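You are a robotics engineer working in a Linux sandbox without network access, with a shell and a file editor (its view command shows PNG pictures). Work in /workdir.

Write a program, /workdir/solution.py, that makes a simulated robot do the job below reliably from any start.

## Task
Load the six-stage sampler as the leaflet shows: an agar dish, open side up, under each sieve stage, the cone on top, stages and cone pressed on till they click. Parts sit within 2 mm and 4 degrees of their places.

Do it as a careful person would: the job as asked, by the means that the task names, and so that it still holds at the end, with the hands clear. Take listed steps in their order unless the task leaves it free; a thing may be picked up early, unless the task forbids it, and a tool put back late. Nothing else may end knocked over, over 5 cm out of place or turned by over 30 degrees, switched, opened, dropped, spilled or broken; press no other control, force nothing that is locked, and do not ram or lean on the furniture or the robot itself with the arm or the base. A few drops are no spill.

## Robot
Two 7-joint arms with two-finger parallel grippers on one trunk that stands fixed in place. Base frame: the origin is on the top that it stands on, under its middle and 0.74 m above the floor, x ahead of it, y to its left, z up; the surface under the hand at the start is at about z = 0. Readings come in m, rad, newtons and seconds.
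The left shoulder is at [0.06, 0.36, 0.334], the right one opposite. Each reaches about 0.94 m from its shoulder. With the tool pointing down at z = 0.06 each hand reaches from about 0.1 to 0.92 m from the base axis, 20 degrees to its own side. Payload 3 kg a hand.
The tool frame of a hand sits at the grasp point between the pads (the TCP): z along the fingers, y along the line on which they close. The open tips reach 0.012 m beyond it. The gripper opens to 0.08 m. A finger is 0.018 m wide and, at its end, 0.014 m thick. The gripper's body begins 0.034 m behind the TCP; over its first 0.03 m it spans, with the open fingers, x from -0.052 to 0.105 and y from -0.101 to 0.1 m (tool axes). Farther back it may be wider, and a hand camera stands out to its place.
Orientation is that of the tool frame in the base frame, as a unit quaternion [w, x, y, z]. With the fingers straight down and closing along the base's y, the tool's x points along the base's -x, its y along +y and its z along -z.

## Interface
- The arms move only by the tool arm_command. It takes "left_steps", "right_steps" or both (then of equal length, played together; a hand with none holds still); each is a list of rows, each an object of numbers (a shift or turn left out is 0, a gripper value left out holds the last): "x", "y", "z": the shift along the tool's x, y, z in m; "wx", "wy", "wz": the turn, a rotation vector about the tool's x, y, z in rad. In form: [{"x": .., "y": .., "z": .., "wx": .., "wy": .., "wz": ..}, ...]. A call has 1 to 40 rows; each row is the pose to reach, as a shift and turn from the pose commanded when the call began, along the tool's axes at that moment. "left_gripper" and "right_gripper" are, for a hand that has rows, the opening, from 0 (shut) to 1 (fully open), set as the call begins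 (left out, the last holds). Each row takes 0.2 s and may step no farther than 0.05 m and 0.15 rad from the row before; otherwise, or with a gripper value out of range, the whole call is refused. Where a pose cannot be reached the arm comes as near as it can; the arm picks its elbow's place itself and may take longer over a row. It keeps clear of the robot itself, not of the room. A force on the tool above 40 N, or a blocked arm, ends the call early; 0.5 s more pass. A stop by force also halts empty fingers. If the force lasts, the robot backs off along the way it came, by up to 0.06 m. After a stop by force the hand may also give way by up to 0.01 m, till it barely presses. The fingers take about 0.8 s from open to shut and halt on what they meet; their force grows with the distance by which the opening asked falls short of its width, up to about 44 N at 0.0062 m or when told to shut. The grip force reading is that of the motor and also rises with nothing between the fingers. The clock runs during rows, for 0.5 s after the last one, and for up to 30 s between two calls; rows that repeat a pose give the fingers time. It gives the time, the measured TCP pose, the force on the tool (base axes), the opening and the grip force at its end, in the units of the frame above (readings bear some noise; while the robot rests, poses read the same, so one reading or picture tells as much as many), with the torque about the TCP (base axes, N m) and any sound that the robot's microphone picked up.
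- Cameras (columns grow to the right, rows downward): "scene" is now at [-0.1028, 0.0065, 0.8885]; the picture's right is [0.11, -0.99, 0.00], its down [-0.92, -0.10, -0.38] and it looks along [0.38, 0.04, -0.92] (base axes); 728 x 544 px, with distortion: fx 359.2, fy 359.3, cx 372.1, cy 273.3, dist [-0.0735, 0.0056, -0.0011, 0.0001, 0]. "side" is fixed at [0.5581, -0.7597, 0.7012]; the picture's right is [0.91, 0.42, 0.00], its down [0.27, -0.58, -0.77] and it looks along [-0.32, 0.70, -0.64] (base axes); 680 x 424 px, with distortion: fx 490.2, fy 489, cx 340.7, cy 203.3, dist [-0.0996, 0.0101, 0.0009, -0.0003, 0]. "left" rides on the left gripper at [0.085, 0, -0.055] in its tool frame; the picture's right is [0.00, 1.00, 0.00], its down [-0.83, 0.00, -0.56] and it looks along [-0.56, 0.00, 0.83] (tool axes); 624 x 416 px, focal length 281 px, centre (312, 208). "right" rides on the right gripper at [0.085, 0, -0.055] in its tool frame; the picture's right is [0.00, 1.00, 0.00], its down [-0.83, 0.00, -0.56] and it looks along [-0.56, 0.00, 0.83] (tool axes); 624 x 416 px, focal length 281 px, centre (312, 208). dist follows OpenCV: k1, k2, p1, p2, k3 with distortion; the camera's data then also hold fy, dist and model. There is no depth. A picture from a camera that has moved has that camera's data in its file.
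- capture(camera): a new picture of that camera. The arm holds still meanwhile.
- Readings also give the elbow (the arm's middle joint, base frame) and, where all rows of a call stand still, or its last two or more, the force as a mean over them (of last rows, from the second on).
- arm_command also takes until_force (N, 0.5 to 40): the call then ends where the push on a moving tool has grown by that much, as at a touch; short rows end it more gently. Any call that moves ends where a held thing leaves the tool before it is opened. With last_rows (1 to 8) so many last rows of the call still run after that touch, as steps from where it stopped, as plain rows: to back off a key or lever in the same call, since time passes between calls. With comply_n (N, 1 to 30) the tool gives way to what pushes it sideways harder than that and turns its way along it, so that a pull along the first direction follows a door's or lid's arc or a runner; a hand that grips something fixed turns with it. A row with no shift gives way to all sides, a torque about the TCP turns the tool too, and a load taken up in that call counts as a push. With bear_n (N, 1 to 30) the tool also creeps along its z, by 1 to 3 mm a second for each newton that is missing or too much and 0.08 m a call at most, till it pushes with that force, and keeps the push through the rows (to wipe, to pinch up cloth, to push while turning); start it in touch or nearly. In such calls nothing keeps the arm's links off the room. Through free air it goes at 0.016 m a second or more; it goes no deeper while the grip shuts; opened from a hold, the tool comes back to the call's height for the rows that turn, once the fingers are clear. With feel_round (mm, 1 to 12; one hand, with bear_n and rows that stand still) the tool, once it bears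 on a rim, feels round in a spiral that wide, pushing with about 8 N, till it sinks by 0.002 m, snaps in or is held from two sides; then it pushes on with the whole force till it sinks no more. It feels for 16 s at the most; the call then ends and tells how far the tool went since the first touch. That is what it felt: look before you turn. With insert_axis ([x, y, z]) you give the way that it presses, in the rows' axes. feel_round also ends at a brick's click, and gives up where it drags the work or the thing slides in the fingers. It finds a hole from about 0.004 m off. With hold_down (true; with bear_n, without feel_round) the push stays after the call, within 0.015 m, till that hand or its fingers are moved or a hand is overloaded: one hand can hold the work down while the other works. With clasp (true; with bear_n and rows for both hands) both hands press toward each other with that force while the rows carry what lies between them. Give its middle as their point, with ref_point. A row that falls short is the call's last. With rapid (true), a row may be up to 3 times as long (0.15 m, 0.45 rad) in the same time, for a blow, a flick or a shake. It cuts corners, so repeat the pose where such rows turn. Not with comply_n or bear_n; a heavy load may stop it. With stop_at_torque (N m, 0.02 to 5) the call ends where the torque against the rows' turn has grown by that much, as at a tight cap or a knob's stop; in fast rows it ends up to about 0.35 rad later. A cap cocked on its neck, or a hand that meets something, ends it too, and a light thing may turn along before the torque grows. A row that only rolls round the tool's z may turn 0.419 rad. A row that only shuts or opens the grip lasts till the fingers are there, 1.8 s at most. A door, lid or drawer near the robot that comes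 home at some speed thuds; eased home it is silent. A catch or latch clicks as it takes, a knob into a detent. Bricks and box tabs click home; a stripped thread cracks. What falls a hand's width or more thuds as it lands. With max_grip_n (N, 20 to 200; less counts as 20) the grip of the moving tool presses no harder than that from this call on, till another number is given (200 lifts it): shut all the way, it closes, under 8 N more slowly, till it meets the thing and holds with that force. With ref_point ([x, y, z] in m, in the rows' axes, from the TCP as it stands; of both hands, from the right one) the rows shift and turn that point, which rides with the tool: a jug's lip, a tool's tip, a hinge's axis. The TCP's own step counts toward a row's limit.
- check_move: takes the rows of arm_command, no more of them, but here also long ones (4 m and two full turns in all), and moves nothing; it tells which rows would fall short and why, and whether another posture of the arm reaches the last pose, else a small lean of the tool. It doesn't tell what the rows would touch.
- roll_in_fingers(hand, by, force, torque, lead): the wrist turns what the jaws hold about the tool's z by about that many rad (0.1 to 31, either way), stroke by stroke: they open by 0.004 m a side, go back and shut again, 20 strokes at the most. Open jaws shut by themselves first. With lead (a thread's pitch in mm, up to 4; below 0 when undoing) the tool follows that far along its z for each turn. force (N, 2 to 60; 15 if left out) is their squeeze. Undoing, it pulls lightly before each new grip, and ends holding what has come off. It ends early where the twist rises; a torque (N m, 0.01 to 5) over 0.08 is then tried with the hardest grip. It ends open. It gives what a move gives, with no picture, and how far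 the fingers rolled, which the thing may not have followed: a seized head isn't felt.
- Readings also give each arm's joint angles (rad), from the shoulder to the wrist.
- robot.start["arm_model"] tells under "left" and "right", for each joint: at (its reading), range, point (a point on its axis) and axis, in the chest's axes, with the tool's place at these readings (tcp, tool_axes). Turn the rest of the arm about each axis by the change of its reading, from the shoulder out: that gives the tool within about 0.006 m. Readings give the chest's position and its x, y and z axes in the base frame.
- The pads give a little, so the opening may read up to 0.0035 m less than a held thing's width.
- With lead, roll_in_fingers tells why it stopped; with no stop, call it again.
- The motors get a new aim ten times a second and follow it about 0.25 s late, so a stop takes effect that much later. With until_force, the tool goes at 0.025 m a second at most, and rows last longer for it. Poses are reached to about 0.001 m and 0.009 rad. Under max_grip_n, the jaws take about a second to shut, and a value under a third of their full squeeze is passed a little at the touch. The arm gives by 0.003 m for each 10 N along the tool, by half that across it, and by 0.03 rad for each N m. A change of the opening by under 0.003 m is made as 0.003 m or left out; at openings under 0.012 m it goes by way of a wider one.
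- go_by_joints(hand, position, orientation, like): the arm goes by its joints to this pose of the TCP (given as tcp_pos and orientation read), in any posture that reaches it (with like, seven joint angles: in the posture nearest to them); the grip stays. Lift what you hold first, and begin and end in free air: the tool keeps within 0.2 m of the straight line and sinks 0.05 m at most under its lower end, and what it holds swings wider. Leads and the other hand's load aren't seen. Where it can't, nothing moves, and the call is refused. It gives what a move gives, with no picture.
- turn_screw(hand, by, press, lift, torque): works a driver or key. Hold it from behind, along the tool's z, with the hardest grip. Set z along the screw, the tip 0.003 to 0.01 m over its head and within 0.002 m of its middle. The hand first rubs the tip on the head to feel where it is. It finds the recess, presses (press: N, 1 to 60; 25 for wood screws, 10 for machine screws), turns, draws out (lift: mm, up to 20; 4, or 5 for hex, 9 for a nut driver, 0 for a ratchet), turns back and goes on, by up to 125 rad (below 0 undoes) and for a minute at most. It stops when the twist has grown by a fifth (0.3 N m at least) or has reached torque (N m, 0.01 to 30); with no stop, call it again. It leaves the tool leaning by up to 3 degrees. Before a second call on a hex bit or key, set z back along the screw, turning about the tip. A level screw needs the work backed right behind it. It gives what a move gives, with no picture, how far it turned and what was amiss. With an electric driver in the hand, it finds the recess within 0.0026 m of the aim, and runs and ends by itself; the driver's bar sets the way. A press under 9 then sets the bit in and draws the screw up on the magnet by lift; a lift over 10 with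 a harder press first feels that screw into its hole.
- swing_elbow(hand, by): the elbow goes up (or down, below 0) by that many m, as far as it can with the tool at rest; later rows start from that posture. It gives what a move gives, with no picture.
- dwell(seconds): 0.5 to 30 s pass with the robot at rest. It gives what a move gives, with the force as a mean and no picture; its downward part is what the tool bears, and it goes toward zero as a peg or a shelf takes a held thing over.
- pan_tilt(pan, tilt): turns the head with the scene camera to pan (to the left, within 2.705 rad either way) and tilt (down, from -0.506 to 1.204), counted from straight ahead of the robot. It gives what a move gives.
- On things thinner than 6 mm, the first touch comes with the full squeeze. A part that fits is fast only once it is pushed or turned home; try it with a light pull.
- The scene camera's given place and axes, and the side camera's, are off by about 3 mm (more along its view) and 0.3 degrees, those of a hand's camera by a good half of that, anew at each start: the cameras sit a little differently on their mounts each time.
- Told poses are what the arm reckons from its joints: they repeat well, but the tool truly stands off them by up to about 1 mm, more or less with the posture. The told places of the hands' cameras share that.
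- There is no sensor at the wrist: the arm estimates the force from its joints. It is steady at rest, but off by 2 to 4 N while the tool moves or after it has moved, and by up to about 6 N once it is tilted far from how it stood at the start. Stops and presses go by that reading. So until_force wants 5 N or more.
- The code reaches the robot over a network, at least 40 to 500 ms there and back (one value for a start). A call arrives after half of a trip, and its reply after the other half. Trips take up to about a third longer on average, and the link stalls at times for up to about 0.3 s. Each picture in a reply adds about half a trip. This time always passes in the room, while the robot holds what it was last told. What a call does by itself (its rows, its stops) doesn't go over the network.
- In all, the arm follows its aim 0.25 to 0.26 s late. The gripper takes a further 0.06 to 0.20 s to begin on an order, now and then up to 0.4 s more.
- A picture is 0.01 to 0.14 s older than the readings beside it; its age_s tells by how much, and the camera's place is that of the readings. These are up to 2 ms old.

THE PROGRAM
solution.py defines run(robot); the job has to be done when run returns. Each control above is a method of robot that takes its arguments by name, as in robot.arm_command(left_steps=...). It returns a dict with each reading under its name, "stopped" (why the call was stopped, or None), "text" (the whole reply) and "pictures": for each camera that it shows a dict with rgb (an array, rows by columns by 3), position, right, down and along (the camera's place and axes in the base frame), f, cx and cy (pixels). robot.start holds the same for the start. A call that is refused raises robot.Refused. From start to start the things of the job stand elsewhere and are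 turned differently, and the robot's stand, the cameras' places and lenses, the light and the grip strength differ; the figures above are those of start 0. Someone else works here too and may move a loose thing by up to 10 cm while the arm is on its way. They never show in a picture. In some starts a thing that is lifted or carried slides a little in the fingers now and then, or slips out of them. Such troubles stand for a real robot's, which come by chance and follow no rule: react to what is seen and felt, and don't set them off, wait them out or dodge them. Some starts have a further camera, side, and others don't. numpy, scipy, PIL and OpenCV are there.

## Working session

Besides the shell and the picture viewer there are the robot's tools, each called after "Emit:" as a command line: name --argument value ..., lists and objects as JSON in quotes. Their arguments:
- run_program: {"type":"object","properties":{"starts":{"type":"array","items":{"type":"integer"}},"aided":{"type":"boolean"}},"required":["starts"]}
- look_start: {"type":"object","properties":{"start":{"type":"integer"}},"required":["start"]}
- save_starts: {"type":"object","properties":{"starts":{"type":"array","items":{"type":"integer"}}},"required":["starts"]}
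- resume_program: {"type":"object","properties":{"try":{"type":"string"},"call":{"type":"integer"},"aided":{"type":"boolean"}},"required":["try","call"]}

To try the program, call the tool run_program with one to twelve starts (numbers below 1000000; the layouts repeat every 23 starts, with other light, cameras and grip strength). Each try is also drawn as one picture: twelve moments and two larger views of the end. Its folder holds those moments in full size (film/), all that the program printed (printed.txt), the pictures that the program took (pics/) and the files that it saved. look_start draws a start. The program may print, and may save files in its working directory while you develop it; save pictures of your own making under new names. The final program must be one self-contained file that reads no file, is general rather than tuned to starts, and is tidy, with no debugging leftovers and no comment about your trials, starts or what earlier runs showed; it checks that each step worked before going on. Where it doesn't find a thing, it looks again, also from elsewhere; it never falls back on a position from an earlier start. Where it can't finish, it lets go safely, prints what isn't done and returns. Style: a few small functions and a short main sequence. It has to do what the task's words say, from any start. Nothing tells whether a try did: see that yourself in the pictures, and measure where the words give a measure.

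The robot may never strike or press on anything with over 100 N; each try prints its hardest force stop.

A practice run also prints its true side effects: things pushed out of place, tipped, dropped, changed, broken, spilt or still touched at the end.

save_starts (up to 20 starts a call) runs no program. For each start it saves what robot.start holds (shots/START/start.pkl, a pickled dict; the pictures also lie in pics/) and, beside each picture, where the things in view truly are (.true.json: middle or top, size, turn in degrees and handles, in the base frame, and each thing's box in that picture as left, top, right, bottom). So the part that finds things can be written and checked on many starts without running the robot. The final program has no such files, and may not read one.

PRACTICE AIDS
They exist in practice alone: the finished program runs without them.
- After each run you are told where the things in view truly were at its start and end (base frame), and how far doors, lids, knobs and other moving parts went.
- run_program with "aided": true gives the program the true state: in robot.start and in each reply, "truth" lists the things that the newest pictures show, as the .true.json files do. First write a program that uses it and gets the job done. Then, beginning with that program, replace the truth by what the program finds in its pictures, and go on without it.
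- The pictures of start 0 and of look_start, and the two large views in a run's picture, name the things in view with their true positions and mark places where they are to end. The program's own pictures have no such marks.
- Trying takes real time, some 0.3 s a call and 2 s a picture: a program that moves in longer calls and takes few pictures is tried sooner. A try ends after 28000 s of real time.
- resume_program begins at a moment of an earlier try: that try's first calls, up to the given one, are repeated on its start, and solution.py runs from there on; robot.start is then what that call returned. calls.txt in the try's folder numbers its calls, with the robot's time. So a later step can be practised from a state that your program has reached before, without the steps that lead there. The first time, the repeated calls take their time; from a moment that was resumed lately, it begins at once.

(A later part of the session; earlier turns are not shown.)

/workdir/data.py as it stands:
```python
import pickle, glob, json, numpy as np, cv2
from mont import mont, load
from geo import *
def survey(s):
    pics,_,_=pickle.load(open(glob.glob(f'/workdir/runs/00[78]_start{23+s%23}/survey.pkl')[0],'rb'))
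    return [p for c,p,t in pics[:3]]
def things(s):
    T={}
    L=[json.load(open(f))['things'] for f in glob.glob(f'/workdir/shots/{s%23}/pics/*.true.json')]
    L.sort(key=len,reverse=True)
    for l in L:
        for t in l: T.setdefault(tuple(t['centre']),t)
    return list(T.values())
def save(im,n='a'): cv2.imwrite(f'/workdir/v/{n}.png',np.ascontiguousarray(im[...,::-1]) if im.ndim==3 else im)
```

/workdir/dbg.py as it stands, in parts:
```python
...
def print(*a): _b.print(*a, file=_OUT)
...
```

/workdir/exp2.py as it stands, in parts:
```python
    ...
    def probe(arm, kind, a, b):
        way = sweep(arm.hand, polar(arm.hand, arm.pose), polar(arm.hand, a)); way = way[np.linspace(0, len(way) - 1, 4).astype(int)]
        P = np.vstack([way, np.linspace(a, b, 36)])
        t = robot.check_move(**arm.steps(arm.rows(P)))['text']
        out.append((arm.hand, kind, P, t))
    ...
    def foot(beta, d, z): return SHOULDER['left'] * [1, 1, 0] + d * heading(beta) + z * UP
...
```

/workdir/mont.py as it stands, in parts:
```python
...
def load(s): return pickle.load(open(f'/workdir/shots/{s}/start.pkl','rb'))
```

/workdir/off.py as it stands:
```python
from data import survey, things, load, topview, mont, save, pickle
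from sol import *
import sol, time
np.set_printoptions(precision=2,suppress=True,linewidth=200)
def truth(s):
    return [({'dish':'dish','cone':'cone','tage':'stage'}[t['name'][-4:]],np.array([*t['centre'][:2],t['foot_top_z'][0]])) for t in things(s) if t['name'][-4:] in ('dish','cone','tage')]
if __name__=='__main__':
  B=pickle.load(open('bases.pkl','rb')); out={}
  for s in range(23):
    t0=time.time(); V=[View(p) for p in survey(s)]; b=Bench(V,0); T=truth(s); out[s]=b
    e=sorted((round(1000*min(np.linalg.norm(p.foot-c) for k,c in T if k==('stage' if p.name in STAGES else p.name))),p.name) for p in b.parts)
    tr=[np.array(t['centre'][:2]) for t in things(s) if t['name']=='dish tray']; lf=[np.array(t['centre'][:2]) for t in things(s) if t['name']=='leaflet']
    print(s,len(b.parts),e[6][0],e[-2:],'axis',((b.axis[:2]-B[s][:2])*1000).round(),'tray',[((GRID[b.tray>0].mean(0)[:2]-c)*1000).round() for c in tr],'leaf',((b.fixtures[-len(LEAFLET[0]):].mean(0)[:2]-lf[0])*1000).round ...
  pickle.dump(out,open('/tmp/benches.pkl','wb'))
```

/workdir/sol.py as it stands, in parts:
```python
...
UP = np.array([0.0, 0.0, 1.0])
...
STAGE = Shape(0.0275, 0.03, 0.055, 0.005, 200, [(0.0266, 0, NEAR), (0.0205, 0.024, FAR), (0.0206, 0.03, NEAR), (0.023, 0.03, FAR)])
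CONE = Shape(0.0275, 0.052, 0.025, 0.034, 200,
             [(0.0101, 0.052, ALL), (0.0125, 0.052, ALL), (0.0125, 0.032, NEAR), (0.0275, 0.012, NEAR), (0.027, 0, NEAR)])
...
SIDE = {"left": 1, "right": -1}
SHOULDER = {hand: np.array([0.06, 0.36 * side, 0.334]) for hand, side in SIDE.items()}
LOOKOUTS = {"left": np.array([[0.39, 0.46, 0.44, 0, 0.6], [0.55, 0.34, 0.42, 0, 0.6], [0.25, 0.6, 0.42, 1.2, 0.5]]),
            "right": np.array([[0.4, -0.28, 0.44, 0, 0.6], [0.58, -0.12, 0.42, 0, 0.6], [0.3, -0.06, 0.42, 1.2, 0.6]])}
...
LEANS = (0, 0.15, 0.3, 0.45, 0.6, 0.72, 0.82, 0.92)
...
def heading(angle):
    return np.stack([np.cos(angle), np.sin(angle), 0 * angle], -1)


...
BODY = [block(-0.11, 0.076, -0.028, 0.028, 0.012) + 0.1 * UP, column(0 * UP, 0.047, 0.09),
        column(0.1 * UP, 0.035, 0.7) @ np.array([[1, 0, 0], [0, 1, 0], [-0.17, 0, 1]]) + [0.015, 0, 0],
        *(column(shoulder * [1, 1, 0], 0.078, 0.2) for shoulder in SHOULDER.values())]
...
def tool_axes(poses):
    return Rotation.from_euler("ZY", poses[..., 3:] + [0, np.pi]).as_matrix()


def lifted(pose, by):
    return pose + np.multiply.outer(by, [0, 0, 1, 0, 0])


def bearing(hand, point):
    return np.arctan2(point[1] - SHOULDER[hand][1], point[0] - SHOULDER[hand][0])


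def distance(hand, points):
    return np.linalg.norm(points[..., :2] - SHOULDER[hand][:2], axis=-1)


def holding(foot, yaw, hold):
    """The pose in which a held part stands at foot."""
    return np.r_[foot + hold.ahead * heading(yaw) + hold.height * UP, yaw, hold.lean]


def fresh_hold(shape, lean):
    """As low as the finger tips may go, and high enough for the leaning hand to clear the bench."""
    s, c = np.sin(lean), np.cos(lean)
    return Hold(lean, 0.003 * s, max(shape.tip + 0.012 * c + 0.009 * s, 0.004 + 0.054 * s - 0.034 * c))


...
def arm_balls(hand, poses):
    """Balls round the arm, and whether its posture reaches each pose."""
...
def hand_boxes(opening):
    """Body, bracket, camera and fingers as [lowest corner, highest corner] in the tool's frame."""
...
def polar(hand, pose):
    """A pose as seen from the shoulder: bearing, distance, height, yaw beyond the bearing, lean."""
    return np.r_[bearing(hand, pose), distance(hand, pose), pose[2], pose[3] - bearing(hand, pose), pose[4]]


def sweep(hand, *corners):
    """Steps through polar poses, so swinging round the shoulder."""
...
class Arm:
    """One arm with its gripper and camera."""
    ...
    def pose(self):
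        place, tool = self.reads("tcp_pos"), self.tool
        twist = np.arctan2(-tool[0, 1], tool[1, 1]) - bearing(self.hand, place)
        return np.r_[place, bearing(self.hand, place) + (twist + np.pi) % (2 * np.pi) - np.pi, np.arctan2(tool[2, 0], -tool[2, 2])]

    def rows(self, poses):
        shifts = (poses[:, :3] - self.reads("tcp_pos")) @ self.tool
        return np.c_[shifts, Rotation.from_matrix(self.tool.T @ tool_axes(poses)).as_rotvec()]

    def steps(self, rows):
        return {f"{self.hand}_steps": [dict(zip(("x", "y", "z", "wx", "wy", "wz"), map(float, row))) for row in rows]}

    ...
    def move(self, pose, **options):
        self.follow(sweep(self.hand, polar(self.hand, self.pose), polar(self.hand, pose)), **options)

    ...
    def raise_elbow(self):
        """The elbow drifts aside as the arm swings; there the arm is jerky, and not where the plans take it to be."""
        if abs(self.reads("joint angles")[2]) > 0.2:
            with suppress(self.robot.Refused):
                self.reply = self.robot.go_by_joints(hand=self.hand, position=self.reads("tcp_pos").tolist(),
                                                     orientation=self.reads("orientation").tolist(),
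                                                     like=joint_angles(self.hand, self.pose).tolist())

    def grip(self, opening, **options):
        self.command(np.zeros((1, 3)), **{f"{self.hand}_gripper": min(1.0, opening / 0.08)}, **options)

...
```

View /workdir/start0/pics/000_side.png

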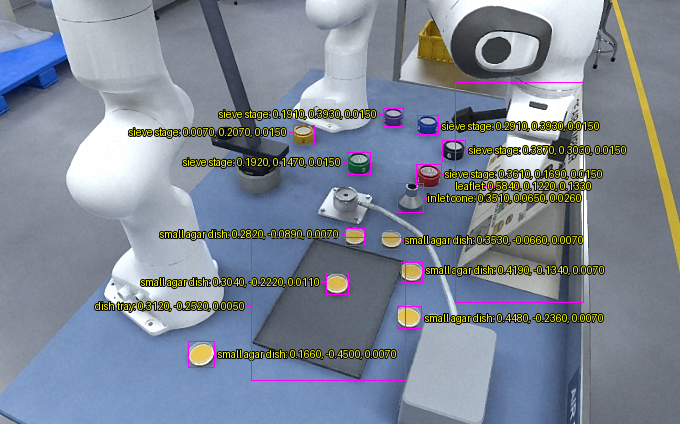

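View /workdir/start0/pics/000_scene.png

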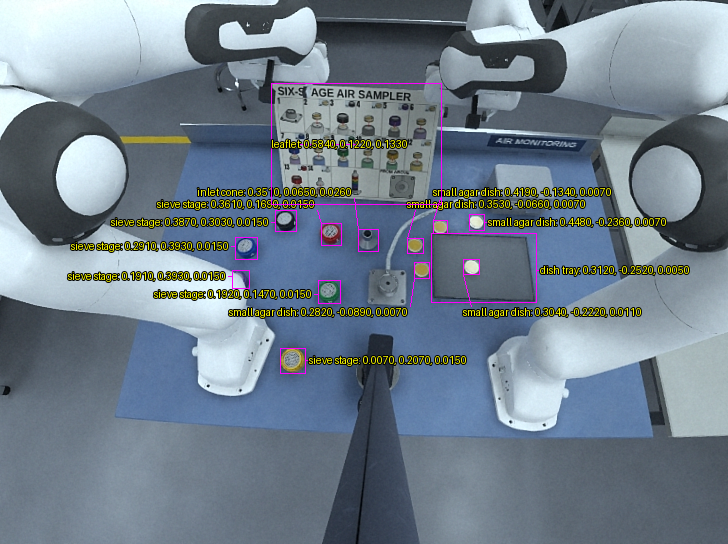

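```bash
cd /workdir && cat > b1.py <<'E'
import pickle,re
from sol import *
np.set_printoptions(precision=2,suppress=True,linewidth=200)
P=pickle.load(open('runs/017_start2/probe.pkl','rb'))
from collections import Counter
D=[]
for h,k,poses,t in P:
    m=re.search(r'\(row (\d+): ([^;]*); short by ([\d.]+) m and ([\d.]+)',t)
    if not m: D.append((h,k,poses,None,'ok',0)); continue
    D.append((h,k,poses,int(m[1]),m[2],float(m[3])))
def parts(hand,pose,opening,pts):
    T=KDTree(pts); balls,reached=arm_balls(hand,pose[None])
    g=[T.query(m)[0].min()-r for m,r in balls]
    low,high=hand_boxes(opening).transpose(1,0,2); tool=tool_axes(pose)
    beyond=abs(((pts-pose[:3])@tool)[:,None]-(low+high)/2)-(high-low)/2
    b=(np.linalg.norm(beyond.clip(0),axis=-1)+beyond.max(-1).clip(None,0)).min(0)
    return np.array([min(g[:4]),min(g[4:7]),min(g[7:]),b[0],b[1],b[2],b[3:].min()])*1000,reached[0]
if __name__=='__main__':
  print(Counter((h,k,w[:32],'early' if r and r<=5 else '') for h,k,p,r,w,s in D))
  pts=np.vstack(BODY)
  for kind in [('left','own'),('right','other'),('right','between')]:
    print(kind); n=0
    for h,k,p,r,w,s in D:
        if (h,k)==kind and r and r>6 and 'meet' in w:
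            step=np.linalg.norm(p[6,:3]-p[5,:3]); pose=p[r-1]-(p[6]-p[5])*s/step
            g,re_=parts(h,pose,0.065,pts); n+=1
            if n<36: print(f'be {bearing("left",pose):5.2f} d {distance("left",pose)*1000:4.0f} z {pose[2]:.2f} tw {polar(h,pose)[3]:5.2f} lean {pose[4]:.2f}',g.round(),re_,w[19:])
E
python3 b1.py
```

```text
Counter({('right', 'other', "the arm would meet the robot's b", ''): 163, ('left', 'own', "the arm would meet the robot's b", ''): 138, ('left', 'mast', "the arm would meet the robot's b", ''): 104, ('right', 'mast', "the arm would meet the robot's b", ''): 100, ('right', 'between', "the arm would meet the robot's b", ''): 53, ('right', 'other', 'the arm would meet the other arm', ''): 29, ('left', 'own', 'joint 4 at its end (1 is at the ', ''): 26, ('right', 'mast', 'ok', ''): 19, ('right', 'between', 'ok', ''): 18, ('left', 'own', 'joint 2, 4 at its end (1 is at t', ''): 15, ('left', 'mast', 'ok', ''): 13, ('right', 'between', 'the arm would meet the other arm', ''): 8, ('right', 'other', 'the arm is stretched', 'early'): 5, ('left', 'mast', 'the arm would meet the other arm', ''): 3, ('right', 'other', 'the arm would meet the other arm', 'early'): 2, ('left', 'own', "the arm would meet the robot's b", 'early'): 1, ('right', 'mast', 'the arm would meet the other arm', 'early'): 1, ('right', 'other', "the arm would meet the robot's b", 'early'): 1, ('right', 'between', "the arm would meet the robot's b", 'early'): 1})
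('left', 'own')
be  0.53 d  114 z 0.06 tw  0.29 lean 0.92 [ 79. 114.  87.  35.  57.  -4.  17.] True the robot's body
be  0.29 d  111 z 0.06 tw  0.00 lean 0.92 [ 79. 105.  87.  37.  59.  -4.  24.] True the robot's body
be  0.57 d  163 z 0.06 tw  0.12 lean 0.45 [84. 82. 60. 66. 98. -1. 71.] False the robot's body
be  0.58 d  138 z 0.03 tw -0.13 lean 0.72 [88. 82. 70. 54. 80.  3. 47.] True the robot's body
be -0.17 d  170 z 0.03 tw  0.35 lean 0.45 [90. 90. 49. 64. 99.  8. 70.] False the robot's body
be  0.42 d  113 z 0.10 tw  0.23 lean 0.82 [ 71. 118.  96.  32.  56.  -8.  19.] False the robot's body
be  0.24 d  122 z 0.10 tw  0.41 lean 0.92 [ 84. 137. 109.  38.  62.   7.  19.] True the robot's body
be  0.15 d  123 z 0.03 tw -0.30 lean 0.92 [88. 94. 88. 43. 66.  3. 25.] True the robot's body
be -0.12 d  117 z 0.06 tw  0.19 lean 0.92 [ 83. 115.  91.  41.  62.  -2.  23.] True the robot's body
be  0.59 d  166 z 0.03 tw -0.03 lean 0.45 [ 87.  62.  45.  70. 102.   2.  77.] False the robot's body
be  0.16 d  181 z 0.10 tw -0.46 lean 0.45 [ 99.  99.  97.  67. 106.  20.  75.] False the robot's body
be  0.07 d  134 z 0.10 tw -0.51 lean 0.82 [ 86. 107. 106.  38.  67.   7.  26.] False the robot's body
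be  0.20 d  110 z 0.06 tw  0.06 lean 0.92 [ 77. 106.  86.  36.  58.  -5.  23.] True the robot's body
be  0.36 d  128 z 0.06 tw  0.54 lean 0.92 [ 87. 129.  94.  35.  62.   8.  20.] True the robot's body
be  0.48 d  110 z 0.06 tw  0.17 lean 0.72 [ 60.  82.  58.  25.  52. -15.  19.] False the robot's body
be  0.17 d  132 z 0.03 tw  0.59 lean 0.82 [ 81. 116.  73.  30.  62.   5.  22.] True the robot's body
be -0.10 d  154 z 0.03 tw  1.10 lean 0.82 [ 80. 135.  74.   4.  66.  39.  26.] True the robot's body
be -0.19 d  164 z 0.03 tw  1.20 lean 0.92 [ 87. 151.  88.   4.  73.  54.  33.] True the robot's body
be -0.07 d  144 z 0.06 tw  0.86 lean 0.92 [ 90. 142.  96.  21.  67.  25.  23.] True the robot's body
be  0.23 d  143 z 0.03 tw  0.78 lean 0.60 [ 67. 102.  46.  13.  63.   7.  25.] False the robot's body
be  0.04 d  112 z 0.06 tw  0.02 lean 0.72 [ 62.  79.  60.  29.  56. -14.  26.] False the robot's body
be -0.16 d  113 z 0.10 tw  0.01 lean 0.82 [ 72. 114.  97.  35.  59.  -7.  26.] False the robot's body
be  0.45 d  166 z 0.03 tw  0.38 lean 0.45 [84. 88. 45. 58. 93.  5. 64.] False the robot's body
be  0.64 d  165 z 0.03 tw  0.06 lean 0.45 [ 86.  68.  44.  69. 101.   1.  75.] False the robot's body
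be  0.11 d  139 z 0.03 tw  0.69 lean 0.72 [ 77. 111.  62.  24.  65.   7.  24.] False the robot's body
be -0.09 d  139 z 0.10 tw  0.19 lean 0.60 [ 76. 113.  92.  48.  77.  -4.  45.] False the robot's body
be  0.53 d  138 z 0.03 tw -0.14 lean 0.72 [88. 82. 70. 53. 80.  3. 46.] True the robot's body
be  0.30 d  139 z 0.03 tw  0.14 lean 0.72 [89. 95. 71. 54. 81.  3. 47.] True the robot's body
be  0.17 d  137 z 0.03 tw -0.74 lean 0.92 [89. 75. 89. 27. 65. 17. 22.] True the robot's body
be  0.17 d  126 z 0.10 tw -0.36 lean 0.92 [ 90. 120. 114.  44.  67.  11.  25.] True the robot's body
be -0.13 d  135 z 0.03 tw -0.26 lean 0.82 [92. 89. 82. 51. 76.  5. 38.] True the robot's body
be  0.14 d  111 z 0.06 tw  0.12 lean 0.72 [ 61.  81.  59.  27.  54. -13.  21.] False the robot's body
be  0.50 d  151 z 0.03 tw -0.33 lean 0.60 [86. 59. 58. 54. 85.  2. 51.] False the robot's body
be  0.59 d  138 z 0.03 tw -0.21 lean 0.72 [88. 78. 70. 52. 79.  3. 44.] True the robot's body
be  0.40 d  139 z 0.06 tw  0.84 lean 0.92 [ 86. 138.  92.  18.  63.  20.  18.] True the robot's body
('right', 'other')
be -0.23 d  194 z 0.08 tw -0.32 lean 0.15 [68. 53. 94. 11. 92. 82. 57.] True the other arm
be -0.39 d  181 z 0.02 tw  2.03 lean 0.15 [26. 33. 68. 21. 32. 80. 63.] True the robot's body
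be -1.20 d  199 z 0.08 tw -0.80 lean -0.20 [74. -6. 66. 13. 87. 54. 61.] True the robot's body
be -0.37 d  198 z 0.08 tw -0.36 lean 0.30 [ 77.  66. 106.  15.  97.  91.  61.] True the robot's body
be -0.68 d  242 z 0.02 tw  1.42 lean 0.60 [-15.  58.  62.  68.  62. 110. 131.] True the robot's body
be -1.16 d  204 z 0.02 tw  2.28 lean 0.15 [ 74.   2.  65.  19.  87. 102.  66.] True the robot's body
be -0.76 d  181 z 0.02 tw  1.59 lean 0.15 [25. 53. 89. 23. 31. 80. 63.] True the robot's body
be -0.86 d  187 z 0.02 tw -1.88 lean 0.30 [ 89.  57. 104.  74. 111.  14.  87.] True the robot's body
be -0.48 d  232 z 0.02 tw  2.07 lean 0.60 [ 19.  79.  96.  22.  65. 101.  98.] True the robot's body
be -0.42 d  208 z 0.08 tw  1.55 lean 0.15 [ 56.  62. 101.  78.  60. 116. 114.] True the other arm
be -0.81 d  216 z 0.08 tw -1.75 lean -0.20 [ 58.  52. 108.  66. 112.  16. 106.] True the robot's body
be -0.98 d  252 z 0.08 tw  0.31 lean 0.60 [ 44.  64.  94.  49.  77. 120. 122.] True the other arm
be -1.27 d  149 z 0.08 tw  0.57 lean -0.20 [40.  5. 42. 41. 19. 76. 57.] True the robot's body
be -1.10 d  208 z 0.08 tw -0.52 lean 0.30 [ 63.  71. 103.  11.  86.  75.  68.] True the robot's body
be -0.87 d  168 z 0.02 tw -0.00 lean -0.20 [52. 31. 73.  6. 40. 79. 43.] True the robot's body
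be -0.72 d  178 z 0.02 tw -1.43 lean 0.15 [59. 42. 91. 35. 89. 15. 63.] True the robot's body
be -0.37 d  181 z 0.02 tw -1.20 lean 0.30 [ 81.  30.  86.  58. 100.  12.  75.] True the robot's body
be -1.27 d  150 z 0.02 tw  0.02 lean -0.20 [ 40. -15.  39.  35.  18.  68.  52.] False the robot's body
be -1.11 d  158 z 0.02 tw  1.04 lean 0.00 [24. 23. 66. 29. 17. 72. 54.] True the robot's body
be -1.26 d  201 z 0.02 tw  2.39 lean 0.00 [67. -7. 54. 15. 85. 86. 64.] True the robot's body
be -1.26 d  202 z 0.02 tw  2.36 lean 0.00 [68. -8. 53. 14. 84. 89. 65.] True the robot's body
be -0.46 d  206 z 0.08 tw  2.65 lean 0.15 [ 68.  81. 120.  14.  91. 104.  66.] True the robot's body
be -1.01 d  204 z 0.02 tw -0.95 lean 0.15 [ 74.  64.  98.  20. 100.  99.  65.] True the robot's body
be -0.85 d  161 z 0.02 tw  1.48 lean 0.00 [27. 56. 84. 22. 22. 73. 49.] True the robot's body
be -1.18 d  194 z 0.02 tw  2.31 lean 0.60 [19. 36. 59. 12. 76. 90. 56.] False the robot's body
be -0.48 d  187 z 0.02 tw -0.48 lean 0.60 [83. 34. 90.  8. 89. 81. 50.] True the robot's body
be -1.34 d  228 z 0.08 tw  0.81 lean 0.60 [ 18. -27.  22.  35.  51.  88.  71.] True the other arm
be -1.35 d  186 z 0.02 tw -0.40 lean 0.30 [13. 38. 61.  2. 32. 60. 58.] True the robot's body
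be -0.31 d  186 z 0.08 tw -0.61 lean 0.00 [53. 49. 90.  5. 85. 57. 53.] True the other arm
be -0.52 d  201 z 0.02 tw -1.79 lean 0.15 [ 87.  46. 103.  94. 128.  19. 115.] True the robot's body
be -0.98 d  197 z 0.08 tw -0.46 lean -0.20 [73. 21. 93. 12. 82. 68. 60.] True the robot's body
be -0.84 d  159 z 0.02 tw  0.55 lean 0.00 [25. 56. 81. 36. 19. 75. 60.] True the robot's body
be -1.36 d  219 z 0.08 tw -0.91 lean 0.60 [ 71.  93. 105.  22.  99.  77.  75.] True the robot's body
be -1.30 d  202 z 0.08 tw  1.25 lean 0.30 [ 46. -31.  40.   5.  58.  91.  67.] True the robot's body
be -1.01 d  184 z 0.02 tw -1.19 lean 0.60 [ 85.  55. 109.  10.  88.  74.  49.] True the robot's body
('right', 'between')
be -0.87 d  187 z 0.02 tw  0.57 lean 0.30 [ 0. 37. 57. 33. 23. 78. 78.] True the robot's body
be -1.09 d  289 z 0.02 tw  0.35 lean 0.90 [  2.  13.  43.  80. 103. 106. 120.] True the robot's body
be -1.46 d  199 z 0.02 tw  0.69 lean 0.30 [ 18. -31.  21.  28.  39.  65.  78.] True the robot's body
be -1.82 d  209 z 0.02 tw  0.64 lean 0.00 [ 67. -51. -23.  29.  80.  31.  65.] True the robot's body
be -1.79 d  242 z 0.08 tw -0.03 lean 0.00 [ 36. -58. -40.  46.  79. -16.  66.] True the robot's body
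be -0.91 d  212 z 0.02 tw -0.48 lean 0.30 [ 74.  55. 103.  25. 102. 106.  71.] True the robot's body
be -0.81 d  199 z 0.02 tw -0.81 lean 0.30 [ 77.  48. 101.  14.  97.  94.  61.] True the robot's body
be -1.08 d  230 z 0.08 tw -0.03 lean 0.60 [ 39.  63.  90.  17.  66. 100.  93.] True the other arm
be -1.62 d  276 z 0.02 tw -0.57 lean 0.90 [ 5. 27. 55. 52. 75. 18. 40.] True the robot's body
be -1.26 d  191 z 0.02 tw -1.42 lean 0.60 [ 87.  62. 110.  10.  93.  84.  55.] True the robot's body
be -1.47 d  243 z 0.02 tw -1.63 lean 0.00 [ 41. -53.   3. -15.  62.  57.  42.] True the robot's body
be -1.88 d  212 z 0.08 tw -0.68 lean 0.00 [ 68. -52. -22.  45.  74.  24.  77.] True the robot's body
be -1.05 d  200 z 0.08 tw -0.97 lean 0.60 [ 85.  95. 132.  16.  98.  99.  61.] True the robot's body
be -1.28 d  213 z 0.02 tw -0.85 lean 0.30 [70. 48. 77. 20. 97. 53. 71.] True the robot's body
be -1.37 d  239 z 0.02 tw -0.36 lean 0.90 [ 11. -10.  35.  16.  65.  62.  98.] True the robot's body
be -0.90 d  252 z 0.08 tw  0.26 lean 0.90 [ 33.  12.  54.  25.  82. 109. 111.] True the other arm
be -1.71 d  266 z 0.08 tw -0.03 lean 0.00 [ 15. -55. -38.  25.  54. -20.  38.] True the robot's body
be -1.60 d  252 z 0.02 tw  0.78 lean 0.30 [ 48. -53.  -6. -17.  52.  19.  15.] True the robot's body
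be -1.83 d  269 z 0.08 tw -0.72 lean 0.90 [-13.  50.  36.  23.  63.  18.  19.] True the other arm
be -1.44 d  255 z 0.08 tw -0.13 lean 0.90 [-17.  39.  45.  56.  67.  71.  64.] True the other arm
be -1.49 d  206 z 0.02 tw -1.42 lean 0.30 [ 75.  21.  37.  22. 100.  76.  68.] True the robot's body
be -1.04 d  190 z 0.08 tw -1.14 lean 0.60 [ 87.  98. 134.   9.  92.  83.  54.] True the robot's body
be -1.81 d  212 z 0.02 tw  0.55 lean 0.00 [ 64. -50. -24.  35.  80.  23.  66.] True the robot's body
be -1.63 d  249 z 0.02 tw  0.69 lean 0.30 [ 51. -57.  -9.  -9.  55.  10.  19.] True the robot's body
be -1.78 d  258 z 0.08 tw -1.74 lean 0.60 [ 49.   8.   6. -17.  39.  45.   1.] True the robot's body
be -1.01 d  236 z 0.02 tw -0.25 lean 0.90 [ 70.   7.  71.  21.  98. 110.  88.] True the robot's body
be -0.79 d  199 z 0.02 tw -0.68 lean 0.60 [ 86.  44. 101.  17.  97.  97.  61.] True the robot's body
be -1.43 d  241 z 0.08 tw  0.19 lean 0.60 [13.  9. 42. 62. 64. 60. 65.] True the other arm
be -1.09 d  252 z 0.02 tw  0.10 lean 0.90 [ 12. -21.  28.  29.  75. 103. 114.] True the other arm
be -1.30 d  202 z 0.02 tw  0.96 lean 0.30 [ 23. -21.  41.  25.  43.  90.  78.] True the robot's body
be -1.20 d  178 z 0.08 tw -1.78 lean 0.00 [45.  5. 63. 10. 80. 37. 51.] True the robot's body
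be -1.20 d  234 z 0.08 tw  0.04 lean 0.90 [-13.  19.  36.  20.  51.  84. 102.] True the robot's body
be -1.63 d  195 z 0.02 tw  0.41 lean 0.30 [ 13. -27.   4.  28.  34.  46.  77.] True the robot's body
be -1.70 d  276 z 0.02 tw -1.32 lean 0.60 [28. 20. 25. -8. 36.  6.  1.] True the robot's body
be -1.73 d  178 z 0.08 tw  0.62 lean 0.00 [ 45. -55.   1.  12.  44.  55.  52.] True the robot's body
```

```bash
cd /workdir && cat a3.py; for s in 0 2 6 22; do echo == $s; grep -n "plan_move\|check" runs/014_start$s/log.txt | cut -c1-170 | tail -n 400 | awk 'NR%1==0' | tail -n 14; done
```

```text
from off import *
import sys
B=pickle.load(open('/tmp/benches.pkl','rb'))
def why(b,p,hand):
    shape=SHAPES[p.name]; ob=b.obstacles([p]); print(hand,p)
    for lean in LEANS:
        s=''
        for twist in SIDE[hand]*np.arange(-3.0,3.1,0.15):
            pose=holding(p.foot,bearing(hand,p.foot)+twist,fresh_hold(shape,lean)); P=lifted(pose,np.linspace(0,HOVER,3))
            balls,r=arm_balls(hand,P)
            g=[ob.query(m)[0].min()-rad for m,rad in balls]
            s+='.' if not r.all() else '0123456789AB'[np.argmin(g)] if min(g)<0.001 else 'h' if clearance(hand,P,shape.grip+.01,ob)<=0.001 else '#'
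        print(f'{lean:.2f}',s)
if __name__=='__main__':
  for s,xy,hands in ((0,(0.007,0.207),SIDE),(5,(0.62,-0.04),SIDE)):
    b=B[s]; p=min(b.parts,key=lambda p:np.linalg.norm(p.foot[:2]-xy)); b.parts=[p]
    for h in hands: why(b,p,h)
  save(mont([cv2.resize(survey(0)[2]['rgb'],(728,544)),cv2.resize(survey(5)[2]['rgb'],(728,544)),cv2.resize(survey(0)[0]['rgb'],(728,544)),cv2.resize(survey(5)[1]['rgb'],(728,544))],2))
== 0
171:plan_move yellow [  6.81 206.91   0.  ] NONE
172:  check left hand would fall short: row 22, 23, 24 (row 22: the arm would meet the robot's body; short by 0.021 m and 0.035 rad; no clear 
173:plan_move yellow [  6.81 206.91   0.  ] NONE
174:  check left hand would fall short: row 22, 23, 24 (row 22: the arm would meet the robot's body; short by 0.021 m and 0.035 rad; no clear 
175:plan_move yellow [  6.81 206.91   0.  ] NONE
176:  check left hand would fall short: row 22, 23, 24 (row 22: the arm would meet the robot's body; short by 0.021 m and 0.035 rad; no clear 
177:plan_move yellow [  6.81 206.91   0.  ] NONE
178:  check left hand would fall short: row 22, 23, 24 (row 22: the arm would meet the robot's body; short by 0.021 m and 0.035 rad; no clear 
179:  check left hand would fall short: row 22, 23, 24 (row 22: the arm would meet the robot's body; short by 0.021 m and 0.035 rad; no clear 
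180:  check left hand would fall short: row 22, 23, 24 (row 22: the arm would meet the robot's body; short by 0.021 m and 0.035 rad; no clear 
181:plan_move yellow [  6.81 206.91   0.  ] NONE
182:  check left hand would fall short: row 22, 23, 24 (row 22: the arm would meet the robot's body; short by 0.021 m and 0.035 rad; no clear 
183:  check left hand would fall short: row 22, 23, 24 (row 22: the arm would meet the robot's body; short by 0.021 m and 0.035 rad; no clear 
184:plan_move yellow [  6.81 206.91   0.  ] NONE
== 2
1138:  check left hand would fall short: row 17, 18, 19 (row 17: the arm would meet the robot's body; short by 0.02 m and 0.087 rad; no clear p
1139:  check left hand would fall short: row 19 (row 19: the arm would meet the robot's body; short by 0.026 m and 0.0 rad; another posture of 
1140:plan_move purple [125.05 247.91   0.  ] NONE
1142:  check right hand would fall short: row 25, 26 (row 25: the arm would meet the robot's body; short by 0.016 m and 0.0 rad; no clear postu
1143:  check right hand would fall short: row 25, 26 (row 25: the arm would meet the robot's body; short by 0.023 m and 0.0 rad; no clear postu
1144:  check right hand would fall short: row 25, 26 (row 25: the arm would meet the robot's body; short by 0.023 m and 0.0 rad; no clear postu
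1145:  check right hand would fall short: row 25, 26 (row 25: the arm would meet the robot's body; short by 0.023 m and 0.0 rad; no clear postu
1146:  check right hand would fall short: row 26, 27 (row 26: the arm would meet the robot's body; short by 0.032 m and 0.07 rad; no clear post
1147:  check right hand would fall short: row 25, 26, 27 (row 25: the arm would meet the robot's body; short by 0.006 m and 0.017 rad; no clear
1148:  check left hand would fall short: row 17, 18, 19 (row 17: the arm would meet the robot's body; short by 0.02 m and 0.087 rad; no clear p
1149:  check left hand would fall short: row 17, 18, 19 (row 17: the arm would meet the robot's body; short by 0.013 m and 0.017 rad; no clear 
1150:  check left hand would fall short: row 18, 19 (row 18: the arm would meet the robot's body; short by 0.013 m and 0.052 rad; another postu
1151:  check left hand would fall short: row 19 (row 19: the arm would meet the robot's body; short by 0.026 m and 0.0 rad; another posture of 
1152:plan_move purple [125.05 247.91   0.  ] left twist -0.00 lean 0.92 to [247.76 166.02  58.  ]
== 6
15:plan_move dish [371.74  16.3    0.  ] left twist -0.00 lean 0.15 to [286.14 117.36  34.  ]
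22:plan_move dish [285.38 117.42  36.  ] left twist -0.00 lean 0.15 to [286.14 117.36  34.  ]
30:plan_move dish [285.38 117.42  36.  ] left twist -0.00 lean 0.15 to [286.14 117.36  34.  ]
38:plan_move dish [285.38 117.42  36.  ] left twist -0.00 lean 0.15 to [286.14 117.36  34.  ]
46:plan_move dish [285.38 117.42  36.  ] left twist -0.00 lean 0.15 to [286.14 117.36  34.  ]
54:plan_move dish [285.38 117.42  36.  ] left twist -0.00 lean 0.15 to [286.14 117.36  34.  ]
62:plan_move dish [285.38 117.42  36.  ] left twist -0.00 lean 0.15 to [286.14 117.36  34.  ]
70:plan_move dish [285.38 117.42  36.  ] left twist -0.00 lean 0.15 to [286.14 117.36  34.  ]
78:plan_move dish [285.38 117.42  36.  ] left twist -0.00 lean 0.15 to [286.14 117.36  34.  ]
86:plan_move dish [285.38 117.42  36.  ] left twist -0.00 lean 0.15 to [286.14 117.36  34.  ]
94:plan_move dish [285.38 117.42  36.  ] left twist -0.00 lean 0.15 to [286.14 117.36  34.  ]
102:plan_move dish [285.38 117.42  36.  ] left twist -0.00 lean 0.15 to [286.14 117.36  34.  ]
110:plan_move dish [285.38 117.42  36.  ] left twist -0.00 lean 0.15 to [286.14 117.36  34.  ]
118:plan_move dish [285.38 117.42  36.  ] left twist -0.00 lean 0.15 to [286.14 117.36  34.  ]
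== 22
222:plan_move cone [ 58.72 223.63   0.  ] left twist 0.15 lean 0.82 to [186.58  21.22 178.  ]
226:plan_move cone [ 194.73 -127.9     4.  ] left twist -0.00 lean 0.15 to [186.58  21.22 178.  ]
228:plan_move cone [ 194.78 -127.98    4.  ] left twist -0.00 lean 0.15 to [186.58  21.22 178.  ]
230:plan_move cone [ 194.85 -127.9     4.  ] left twist -0.00 lean 0.15 to [186.58  21.22 178.  ]
232:plan_move cone [ 194.98 -127.88    4.  ] left twist -0.00 lean 0.15 to [186.58  21.22 178.  ]
234:plan_move cone [ 194.73 -128.1     4.  ] left twist -0.00 lean 0.15 to [186.58  21.22 178.  ]
236:plan_move cone [ 194.85 -127.34    4.  ] left twist 0.15 lean 0.15 to [186.58  21.22 178.  ]
238:plan_move cone [ 194.41 -128.07    4.  ] left twist -0.00 lean 0.15 to [186.58  21.22 178.  ]
240:plan_move cone [ 194.69 -127.97    4.  ] left twist -0.00 lean 0.15 to [186.58  21.22 178.  ]
242:plan_move cone [ 194.69 -128.29    4.  ] left twist -0.00 lean 0.15 to [186.58  21.22 178.  ]
244:plan_move cone [ 194.63 -128.19    4.  ] left twist -0.00 lean 0.15 to [186.58  21.22 178.  ]
246:plan_move cone [ 194.38 -127.67    4.  ] left twist 0.15 lean 0.15 to [186.58  21.22 178.  ]
248:plan_move cone [ 194.43 -127.91    4.  ] left twist -0.00 lean 0.15 to [186.58  21.22 178.  ]
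250:plan_move cone [ 194.79 -127.91    4.  ] left twist -0.00 lean 0.15 to [186.58  21.22 178.  ]
```

```bash
cd /workdir && ls /tmp/benches.pkl && python3 - <<'E'
from off import *
B=pickle.load(open('/tmp/benches.pkl','rb'))
for s in range(23):
    b=B[s]
    print(s,'axis',b.axis[:2],[(p.name,p.foot[:2].round(3).tolist(),round(float(min(distance('left',p.foot),distance('right',p.foot))),3)) for p in b.parts if min(distance('left',p.foot),distance('right',p.foot))<0.2 or np.linalg.norm(p.foot)<0.17])
E
```

```text
/tmp/benches.pkl
0 axis [ 0.22 -0.  ] [('yellow', [0.007, 0.211], 0.158), ('purple', [0.19, 0.393], 0.135), ('dish', [0.166, -0.453], 0.141)]
1 axis [0.25 0.  ] [('blue', [0.211, 0.446], 0.174)]
2 axis [0.25 0.17] [('dish', [0.128, 0.071], 0.297), ('purple', [0.122, 0.252], 0.124), ('red', [0.21, 0.364], 0.15)]
3 axis [0.3 0. ] [('blue', [0.207, 0.285], 0.165)]
4 axis [0.3  0.02] [('dish', [0.123, -0.23], 0.145), ('blue', [0.197, 0.282], 0.158)]
5 axis [0.3  0.19] []
6 axis [0.28 0.12] [('dish', [0.154, 0.014], 0.359), ('purple', [0.156, 0.263], 0.136)]
7 axis [0.32 0.07] [('dish', [0.152, -0.216], 0.171)]
8 axis [0.29 0.05] [('black', [0.256, 0.351], 0.196)]
9 axis [0.27 0.06] [('dish', [0.147, -0.272], 0.124), ('green', [0.216, 0.309], 0.164), ('cone', [0.166, 0.208], 0.185)]
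10 axis [0.24 0.13] [('green', [0.102, 0.553], 0.197), ('purple', [0.173, 0.235], 0.168)]
11 axis [0.3  0.08] [('dish', [0.113, 0.001], 0.363), ('yellow', [0.198, 0.217], 0.199), ('cone', [0.23, 0.34], 0.171)]
12 axis [0.3  0.01] [('yellow', [0.182, 0.266], 0.154)]
13 axis [0.31 0.18] [('yellow', [0.146, 0.525], 0.186), ('dish', [0.151, 0.037], 0.335), ('blue', [0.202, 0.286], 0.16)]
14 axis [0.28 0.16] [('dish', [0.108, -0.203], 0.164), ('dish', [0.146, 0.048], 0.324), ('yellow', [0.17, 0.294], 0.129)]
15 axis [0.27 0.1 ] [('blue', [0.23, 0.325], 0.173)]
16 axis [0.29 0.21] [('dish', [0.133, -0.057], 0.312), ('purple', [0.169, 0.258], 0.149)]
17 axis [0.25 0.18] [('dish', [0.145, 0.059], 0.313), ('yellow', [0.171, 0.279], 0.137)]
18 axis [0.28 0.05] [('black', [0.105, 0.205], 0.161)]
19 axis [ 0.25 -0.01] [('yellow', [0.144, 0.059], 0.313), ('red', [0.241, 0.287], 0.195), ('cone', [0.083, 0.193], 0.168)]
20 axis [0.28 0.21] [('dish', [0.153, 0.026], 0.347)]
21 axis [0.29 0.13] [('dish', [0.123, -0.189], 0.182), ('dish', [0.103, 0.014], 0.349)]
22 axis [0.18 0.02] [('dish', [0.059, -0.08], 0.28), ('yellow', [0.085, 0.119], 0.242), ('purple', [0.214, 0.374], 0.155), ('red', [0.219, 0.285], 0.176), ('cone', [0.059, 0.221], 0.139)]
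```

```bash
cd /workdir && cat > exp3.py <<'E'

import pickle, re
np.set_printoptions(precision=2, suppress=True, linewidth=200)
def run(robot):
    L, R = arms = [Arm(robot, hand) for hand in SIDE]
    out = []; pts = np.vstack(BODY)
    for arm in arms:
        arm.move(np.r_[arm.pose[0] - 0.03, arm.pose[1], 0.45, arm.pose[3:]])
        arm.move(LOOKOUTS[arm.hand][0]); arm.raise_elbow(); arm.grip(0.065)
    def at(hand, p, twist, lean): return np.r_[p, bearing(hand, p) + twist, lean]
    def foot(beta, d, z): return SHOULDER['left'] * [1, 1, 0] + d * heading(beta) + z * UP
    def gap(pose):
        low, high = hand_boxes(0.065).transpose(1, 0, 2)
        beyond = abs(((pts - pose[:3]) @ tool_axes(pose))[:, None] - (low + high) / 2) - (high - low) / 2
        fl = min(np.linalg.norm(pts - pose[:3] + k * tool_axes(pose)[:, 2], axis=1).min() - 0.056 for k in (0.13, 0.2))
        return min(fl, (np.linalg.norm(beyond.clip(0), axis=-1) + beyond.max(-1).clip(None, 0)).min())
    cases = [(STAGE, .007, .207), (STAGE, .125, .248), (STAGE, .157, .261), (CONE, .059, .223)]
    def scan(arm):
        for ci, (shape, x, y) in enumerate(cases):
            p = np.array([x, y, 0])
            for lean in LEANS:
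                for tw in np.arange(-2.0, 2.9, 0.2):
                    take = holding(p, bearing(arm.hand, p) + tw, fresh_hold(shape, lean))
                    if gap(take) < -0.008: continue
                    b = polar(arm.hand, lifted(take, 0.04)); s = b.copy()
                    if arm is L: s[0] = -0.4; s0 = s + [0, 0.1, 0, 0, 0]
                    else: s[0] -= 0.3; s0 = s + [0, 0, 0.05, 0, 0]
                    w1 = sweep(arm.hand, polar(arm.hand, arm.pose), s0); w1 = w1[np.linspace(0, len(w1) - 1, 6).astype(int)]
                    P = np.vstack([w1, sweep(arm.hand, s0, s, b), take])
                    out.append((arm.hand, ci, lean, tw, P, robot.check_move(**arm.steps(arm.rows(P)))['text']))
    scan(L)
    L.move(at('left', foot(1.7, 0.45, 0.45), 0, 0.6)); L.raise_elbow()
    scan(R)
    pickle.dump(out, open('probe.pkl', 'wb')); print(len(out))
E
cat sol.py exp3.py > solution.py
```

```text
(no output)
```

Emit:
run_program --starts '[2]' --aided true

```text
start 2: the program ran to its end; ended at 49 s after 385 calls; force stops 0; side effects: none; picture: runs/018_start2/film.png
truly, at the start (base frame, m): small agar dish middle [0.101, 0.149, 0.007], turned 157.0 degrees; small agar dish middle [0.386, -0.173, 0.011], turned -48.0 degrees; small agar dish middle [0.308, -0.028, 0.011], turned 156.0 degrees; small agar dish middle [0.316, 0.288, 0.007], turned 159.0 degrees; small agar dish middle [0.424, 0.199, 0.007], turned 163.0 degrees; small agar dish middle [0.125, 0.073, 0.007], turned -37.0 degrees; sieve stage middle [0.259, 0.453, 0.015], turned 29.0 degrees; sieve stage middle [0.128, 0.249, 0.015], turned 98.0 degrees; sieve stage middle [0.222, 0.574, 0.015], turned 114.0 degrees; sieve stage middle [0.376, 0.442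, 0.015], turned 131.0 degrees; sieve stage middle [0.34, 0.576, 0.015], turned -73.0 degrees; sieve stage middle [0.213, 0.363, 0.015], turned -96.0 degrees; inlet cone middle [0.428, 0.314, 0.026], turned -96.0 degrees; leaflet middle [0.588, 0.346, 0.133], turned -82.0 degrees
truly, at the end (base frame, m): small agar dish middle [0.101, 0.149, 0.007], turned 157.0 degrees; small agar dish middle [0.386, -0.173, 0.011], turned -48.0 degrees; small agar dish middle [0.308, -0.028, 0.011], turned 156.0 degrees; small agar dish middle [0.316, 0.288, 0.007], turned 159.0 degrees; small agar dish middle [0.424, 0.199, 0.007], turned 163.0 degrees; small agar dish middle [0.125, 0.073, 0.007], turned -37.0 degrees; sieve stage middle [0.259, 0.453, 0.015], turned 29.0 degrees; sieve stage middle [0.128, 0.249, 0.015], turned 98.0 degrees; sieve stage middle [0.222, 0.574, 0.015], turned 114.0 degrees; sieve stage middle [0.376, 0.442, 0.015], turned 131.0 degrees; sieve stage middle [0.34, 0.576, 0.015], turned -73.0 degrees; sieve stage middle [0.213, 0.363, 0.015], turned -96.0 degrees; inlet cone middle [0.428, 0.314, 0.026], turned -96.0 degrees
377
```

```bash
cd /workdir && cat > b2.py <<'E'
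import pickle,re,sys
from sol import *
P=pickle.load(open('runs/018_start2/probe.pkl','rb'))
for ci in range(4):
  for hand in SIDE:
    print(ci,hand,'   tw -2.0 .. 2.8; # ok, r route only, a another posture, t take fails(no posture), x none')
    for lean in LEANS:
        s=[' ']*25
        for h,c,l,tw,poses,t in P:
            if (h,c,l)==(hand,ci,lean):
                k=round((tw+2)/0.2)
                if 'every' in t: s[k]='#'
                else:
                    rows=[int(x) for x in re.search(r'row ([\d, ]+) \(',t)[1].split(',')]
                    s[k]='r' if rows[-1]<len(poses) else 'a' if 'another posture' in t else 't' if len(rows)==1 else 'x'
        print(f'{lean:.2f} |'+''.join(s[:10])+':'+''.join(s[10:])+'|')
E
python3 b2.py
```

```text
0 left    tw -2.0 .. 2.8; # ok, r route only, a another posture, t take fails(no posture), x none
0.00 |      xx  :   xx      xxxx|
0.15 |     xxxx :   xxx      xxx|
0.30 |     xxxxx: xxxxxx        |
0.45 |    xxxxxx:xxxxxxx        |
0.60 |    xxxx##:######x        |
0.72 |    xxxaaa:x  ###x        |
0.82 |    xxxaaa:   ###x        |
0.92 |   xxxxaaa:    ##xx       |
0 right    tw -2.0 .. 2.8; # ok, r route only, a another posture, t take fails(no posture), x none
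0.00 |    xxxaxx:axx      xxx   |
0.15 |    xxxxxx:xx       xxx   |
0.30 |          :         xxxx  |
0.45 |          :        xxxxxxx|
0.60 |          :        xxxxxaa|
0.72 |          :       xxxxaaa |
0.82 |          :       xxxxaaa |
0.92 |          :       xxxxaa  |
1 left    tw -2.0 .. 2.8; # ok, r route only, a another posture, t take fails(no posture), x none
0.00 |          :             x |
0.15 |          :               |
0.30 |          :               |
0.45 |      x   :    x          |
0.60 |      xxt :  txx          |
0.72 |     xxxtt:tttxxx         |
0.82 |     xxxtt:tttxxx         |
0.92 |     xxa##:###axx         |
1 right    tw -2.0 .. 2.8; # ok, r route only, a another posture, t take fails(no posture), x none
0.00 |          : xxxx x        |
0.15 |          :               |
0.30 |          :               |
0.45 |          :               |
0.60 |xxx       :              x|
0.72 |xxx       :              x|
0.82 |xxx       :              x|
0.92 |axxx      :              x|
2 left    tw -2.0 .. 2.8; # ok, r route only, a another posture, t take fails(no posture), x none
0.00 |          :             xx|
0.15 |          :    x          |
0.30 |      x   :    x          |
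0.45 |      xx  :   xxx         |
0.60 |     xxttt:ttttxx         |
0.72 |     xattt:ttttax         |
0.82 |     xa###:####axx        |
0.92 |    xxa###:####axx        |
2 right    tw -2.0 .. 2.8; # ok, r route only, a another posture, t take fails(no posture), x none
0.00 |          :  xxxxxxx      |
0.15 |          :               |
0.30 |   x      :               |
0.45 |  xx      :               |
0.60 |tttxx     :               |
0.72 |tttax     :               |
0.82 |###ax     :               |
0.92 |###axx    :               |
3 left    tw -2.0 .. 2.8; # ok, r route only, a another posture, t take fails(no posture), x none
0.00 |          :             xx|
0.15 |          :               |
0.30 |      x   :    x          |
0.45 |      xx  :   xx          |
0.60 |     xxttt:tttxxx         |
0.72 |     xxttt:ttttxx         |
0.82 |     xxat#:####xx         |
0.92 |     xxa  :####xx         |
3 right    tw -2.0 .. 2.8; # ok, r route only, a another posture, t take fails(no posture), x none
0.00 |       xxx:xxxx           |
0.15 |          :               |
0.30 |          :            x  |
0.45 |          :           xx  |
0.60 |          :           xxxx|
0.72 |          :           xxxx|
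0.82 |          :           xxax|
0.92 |x         :          xxxx |
```

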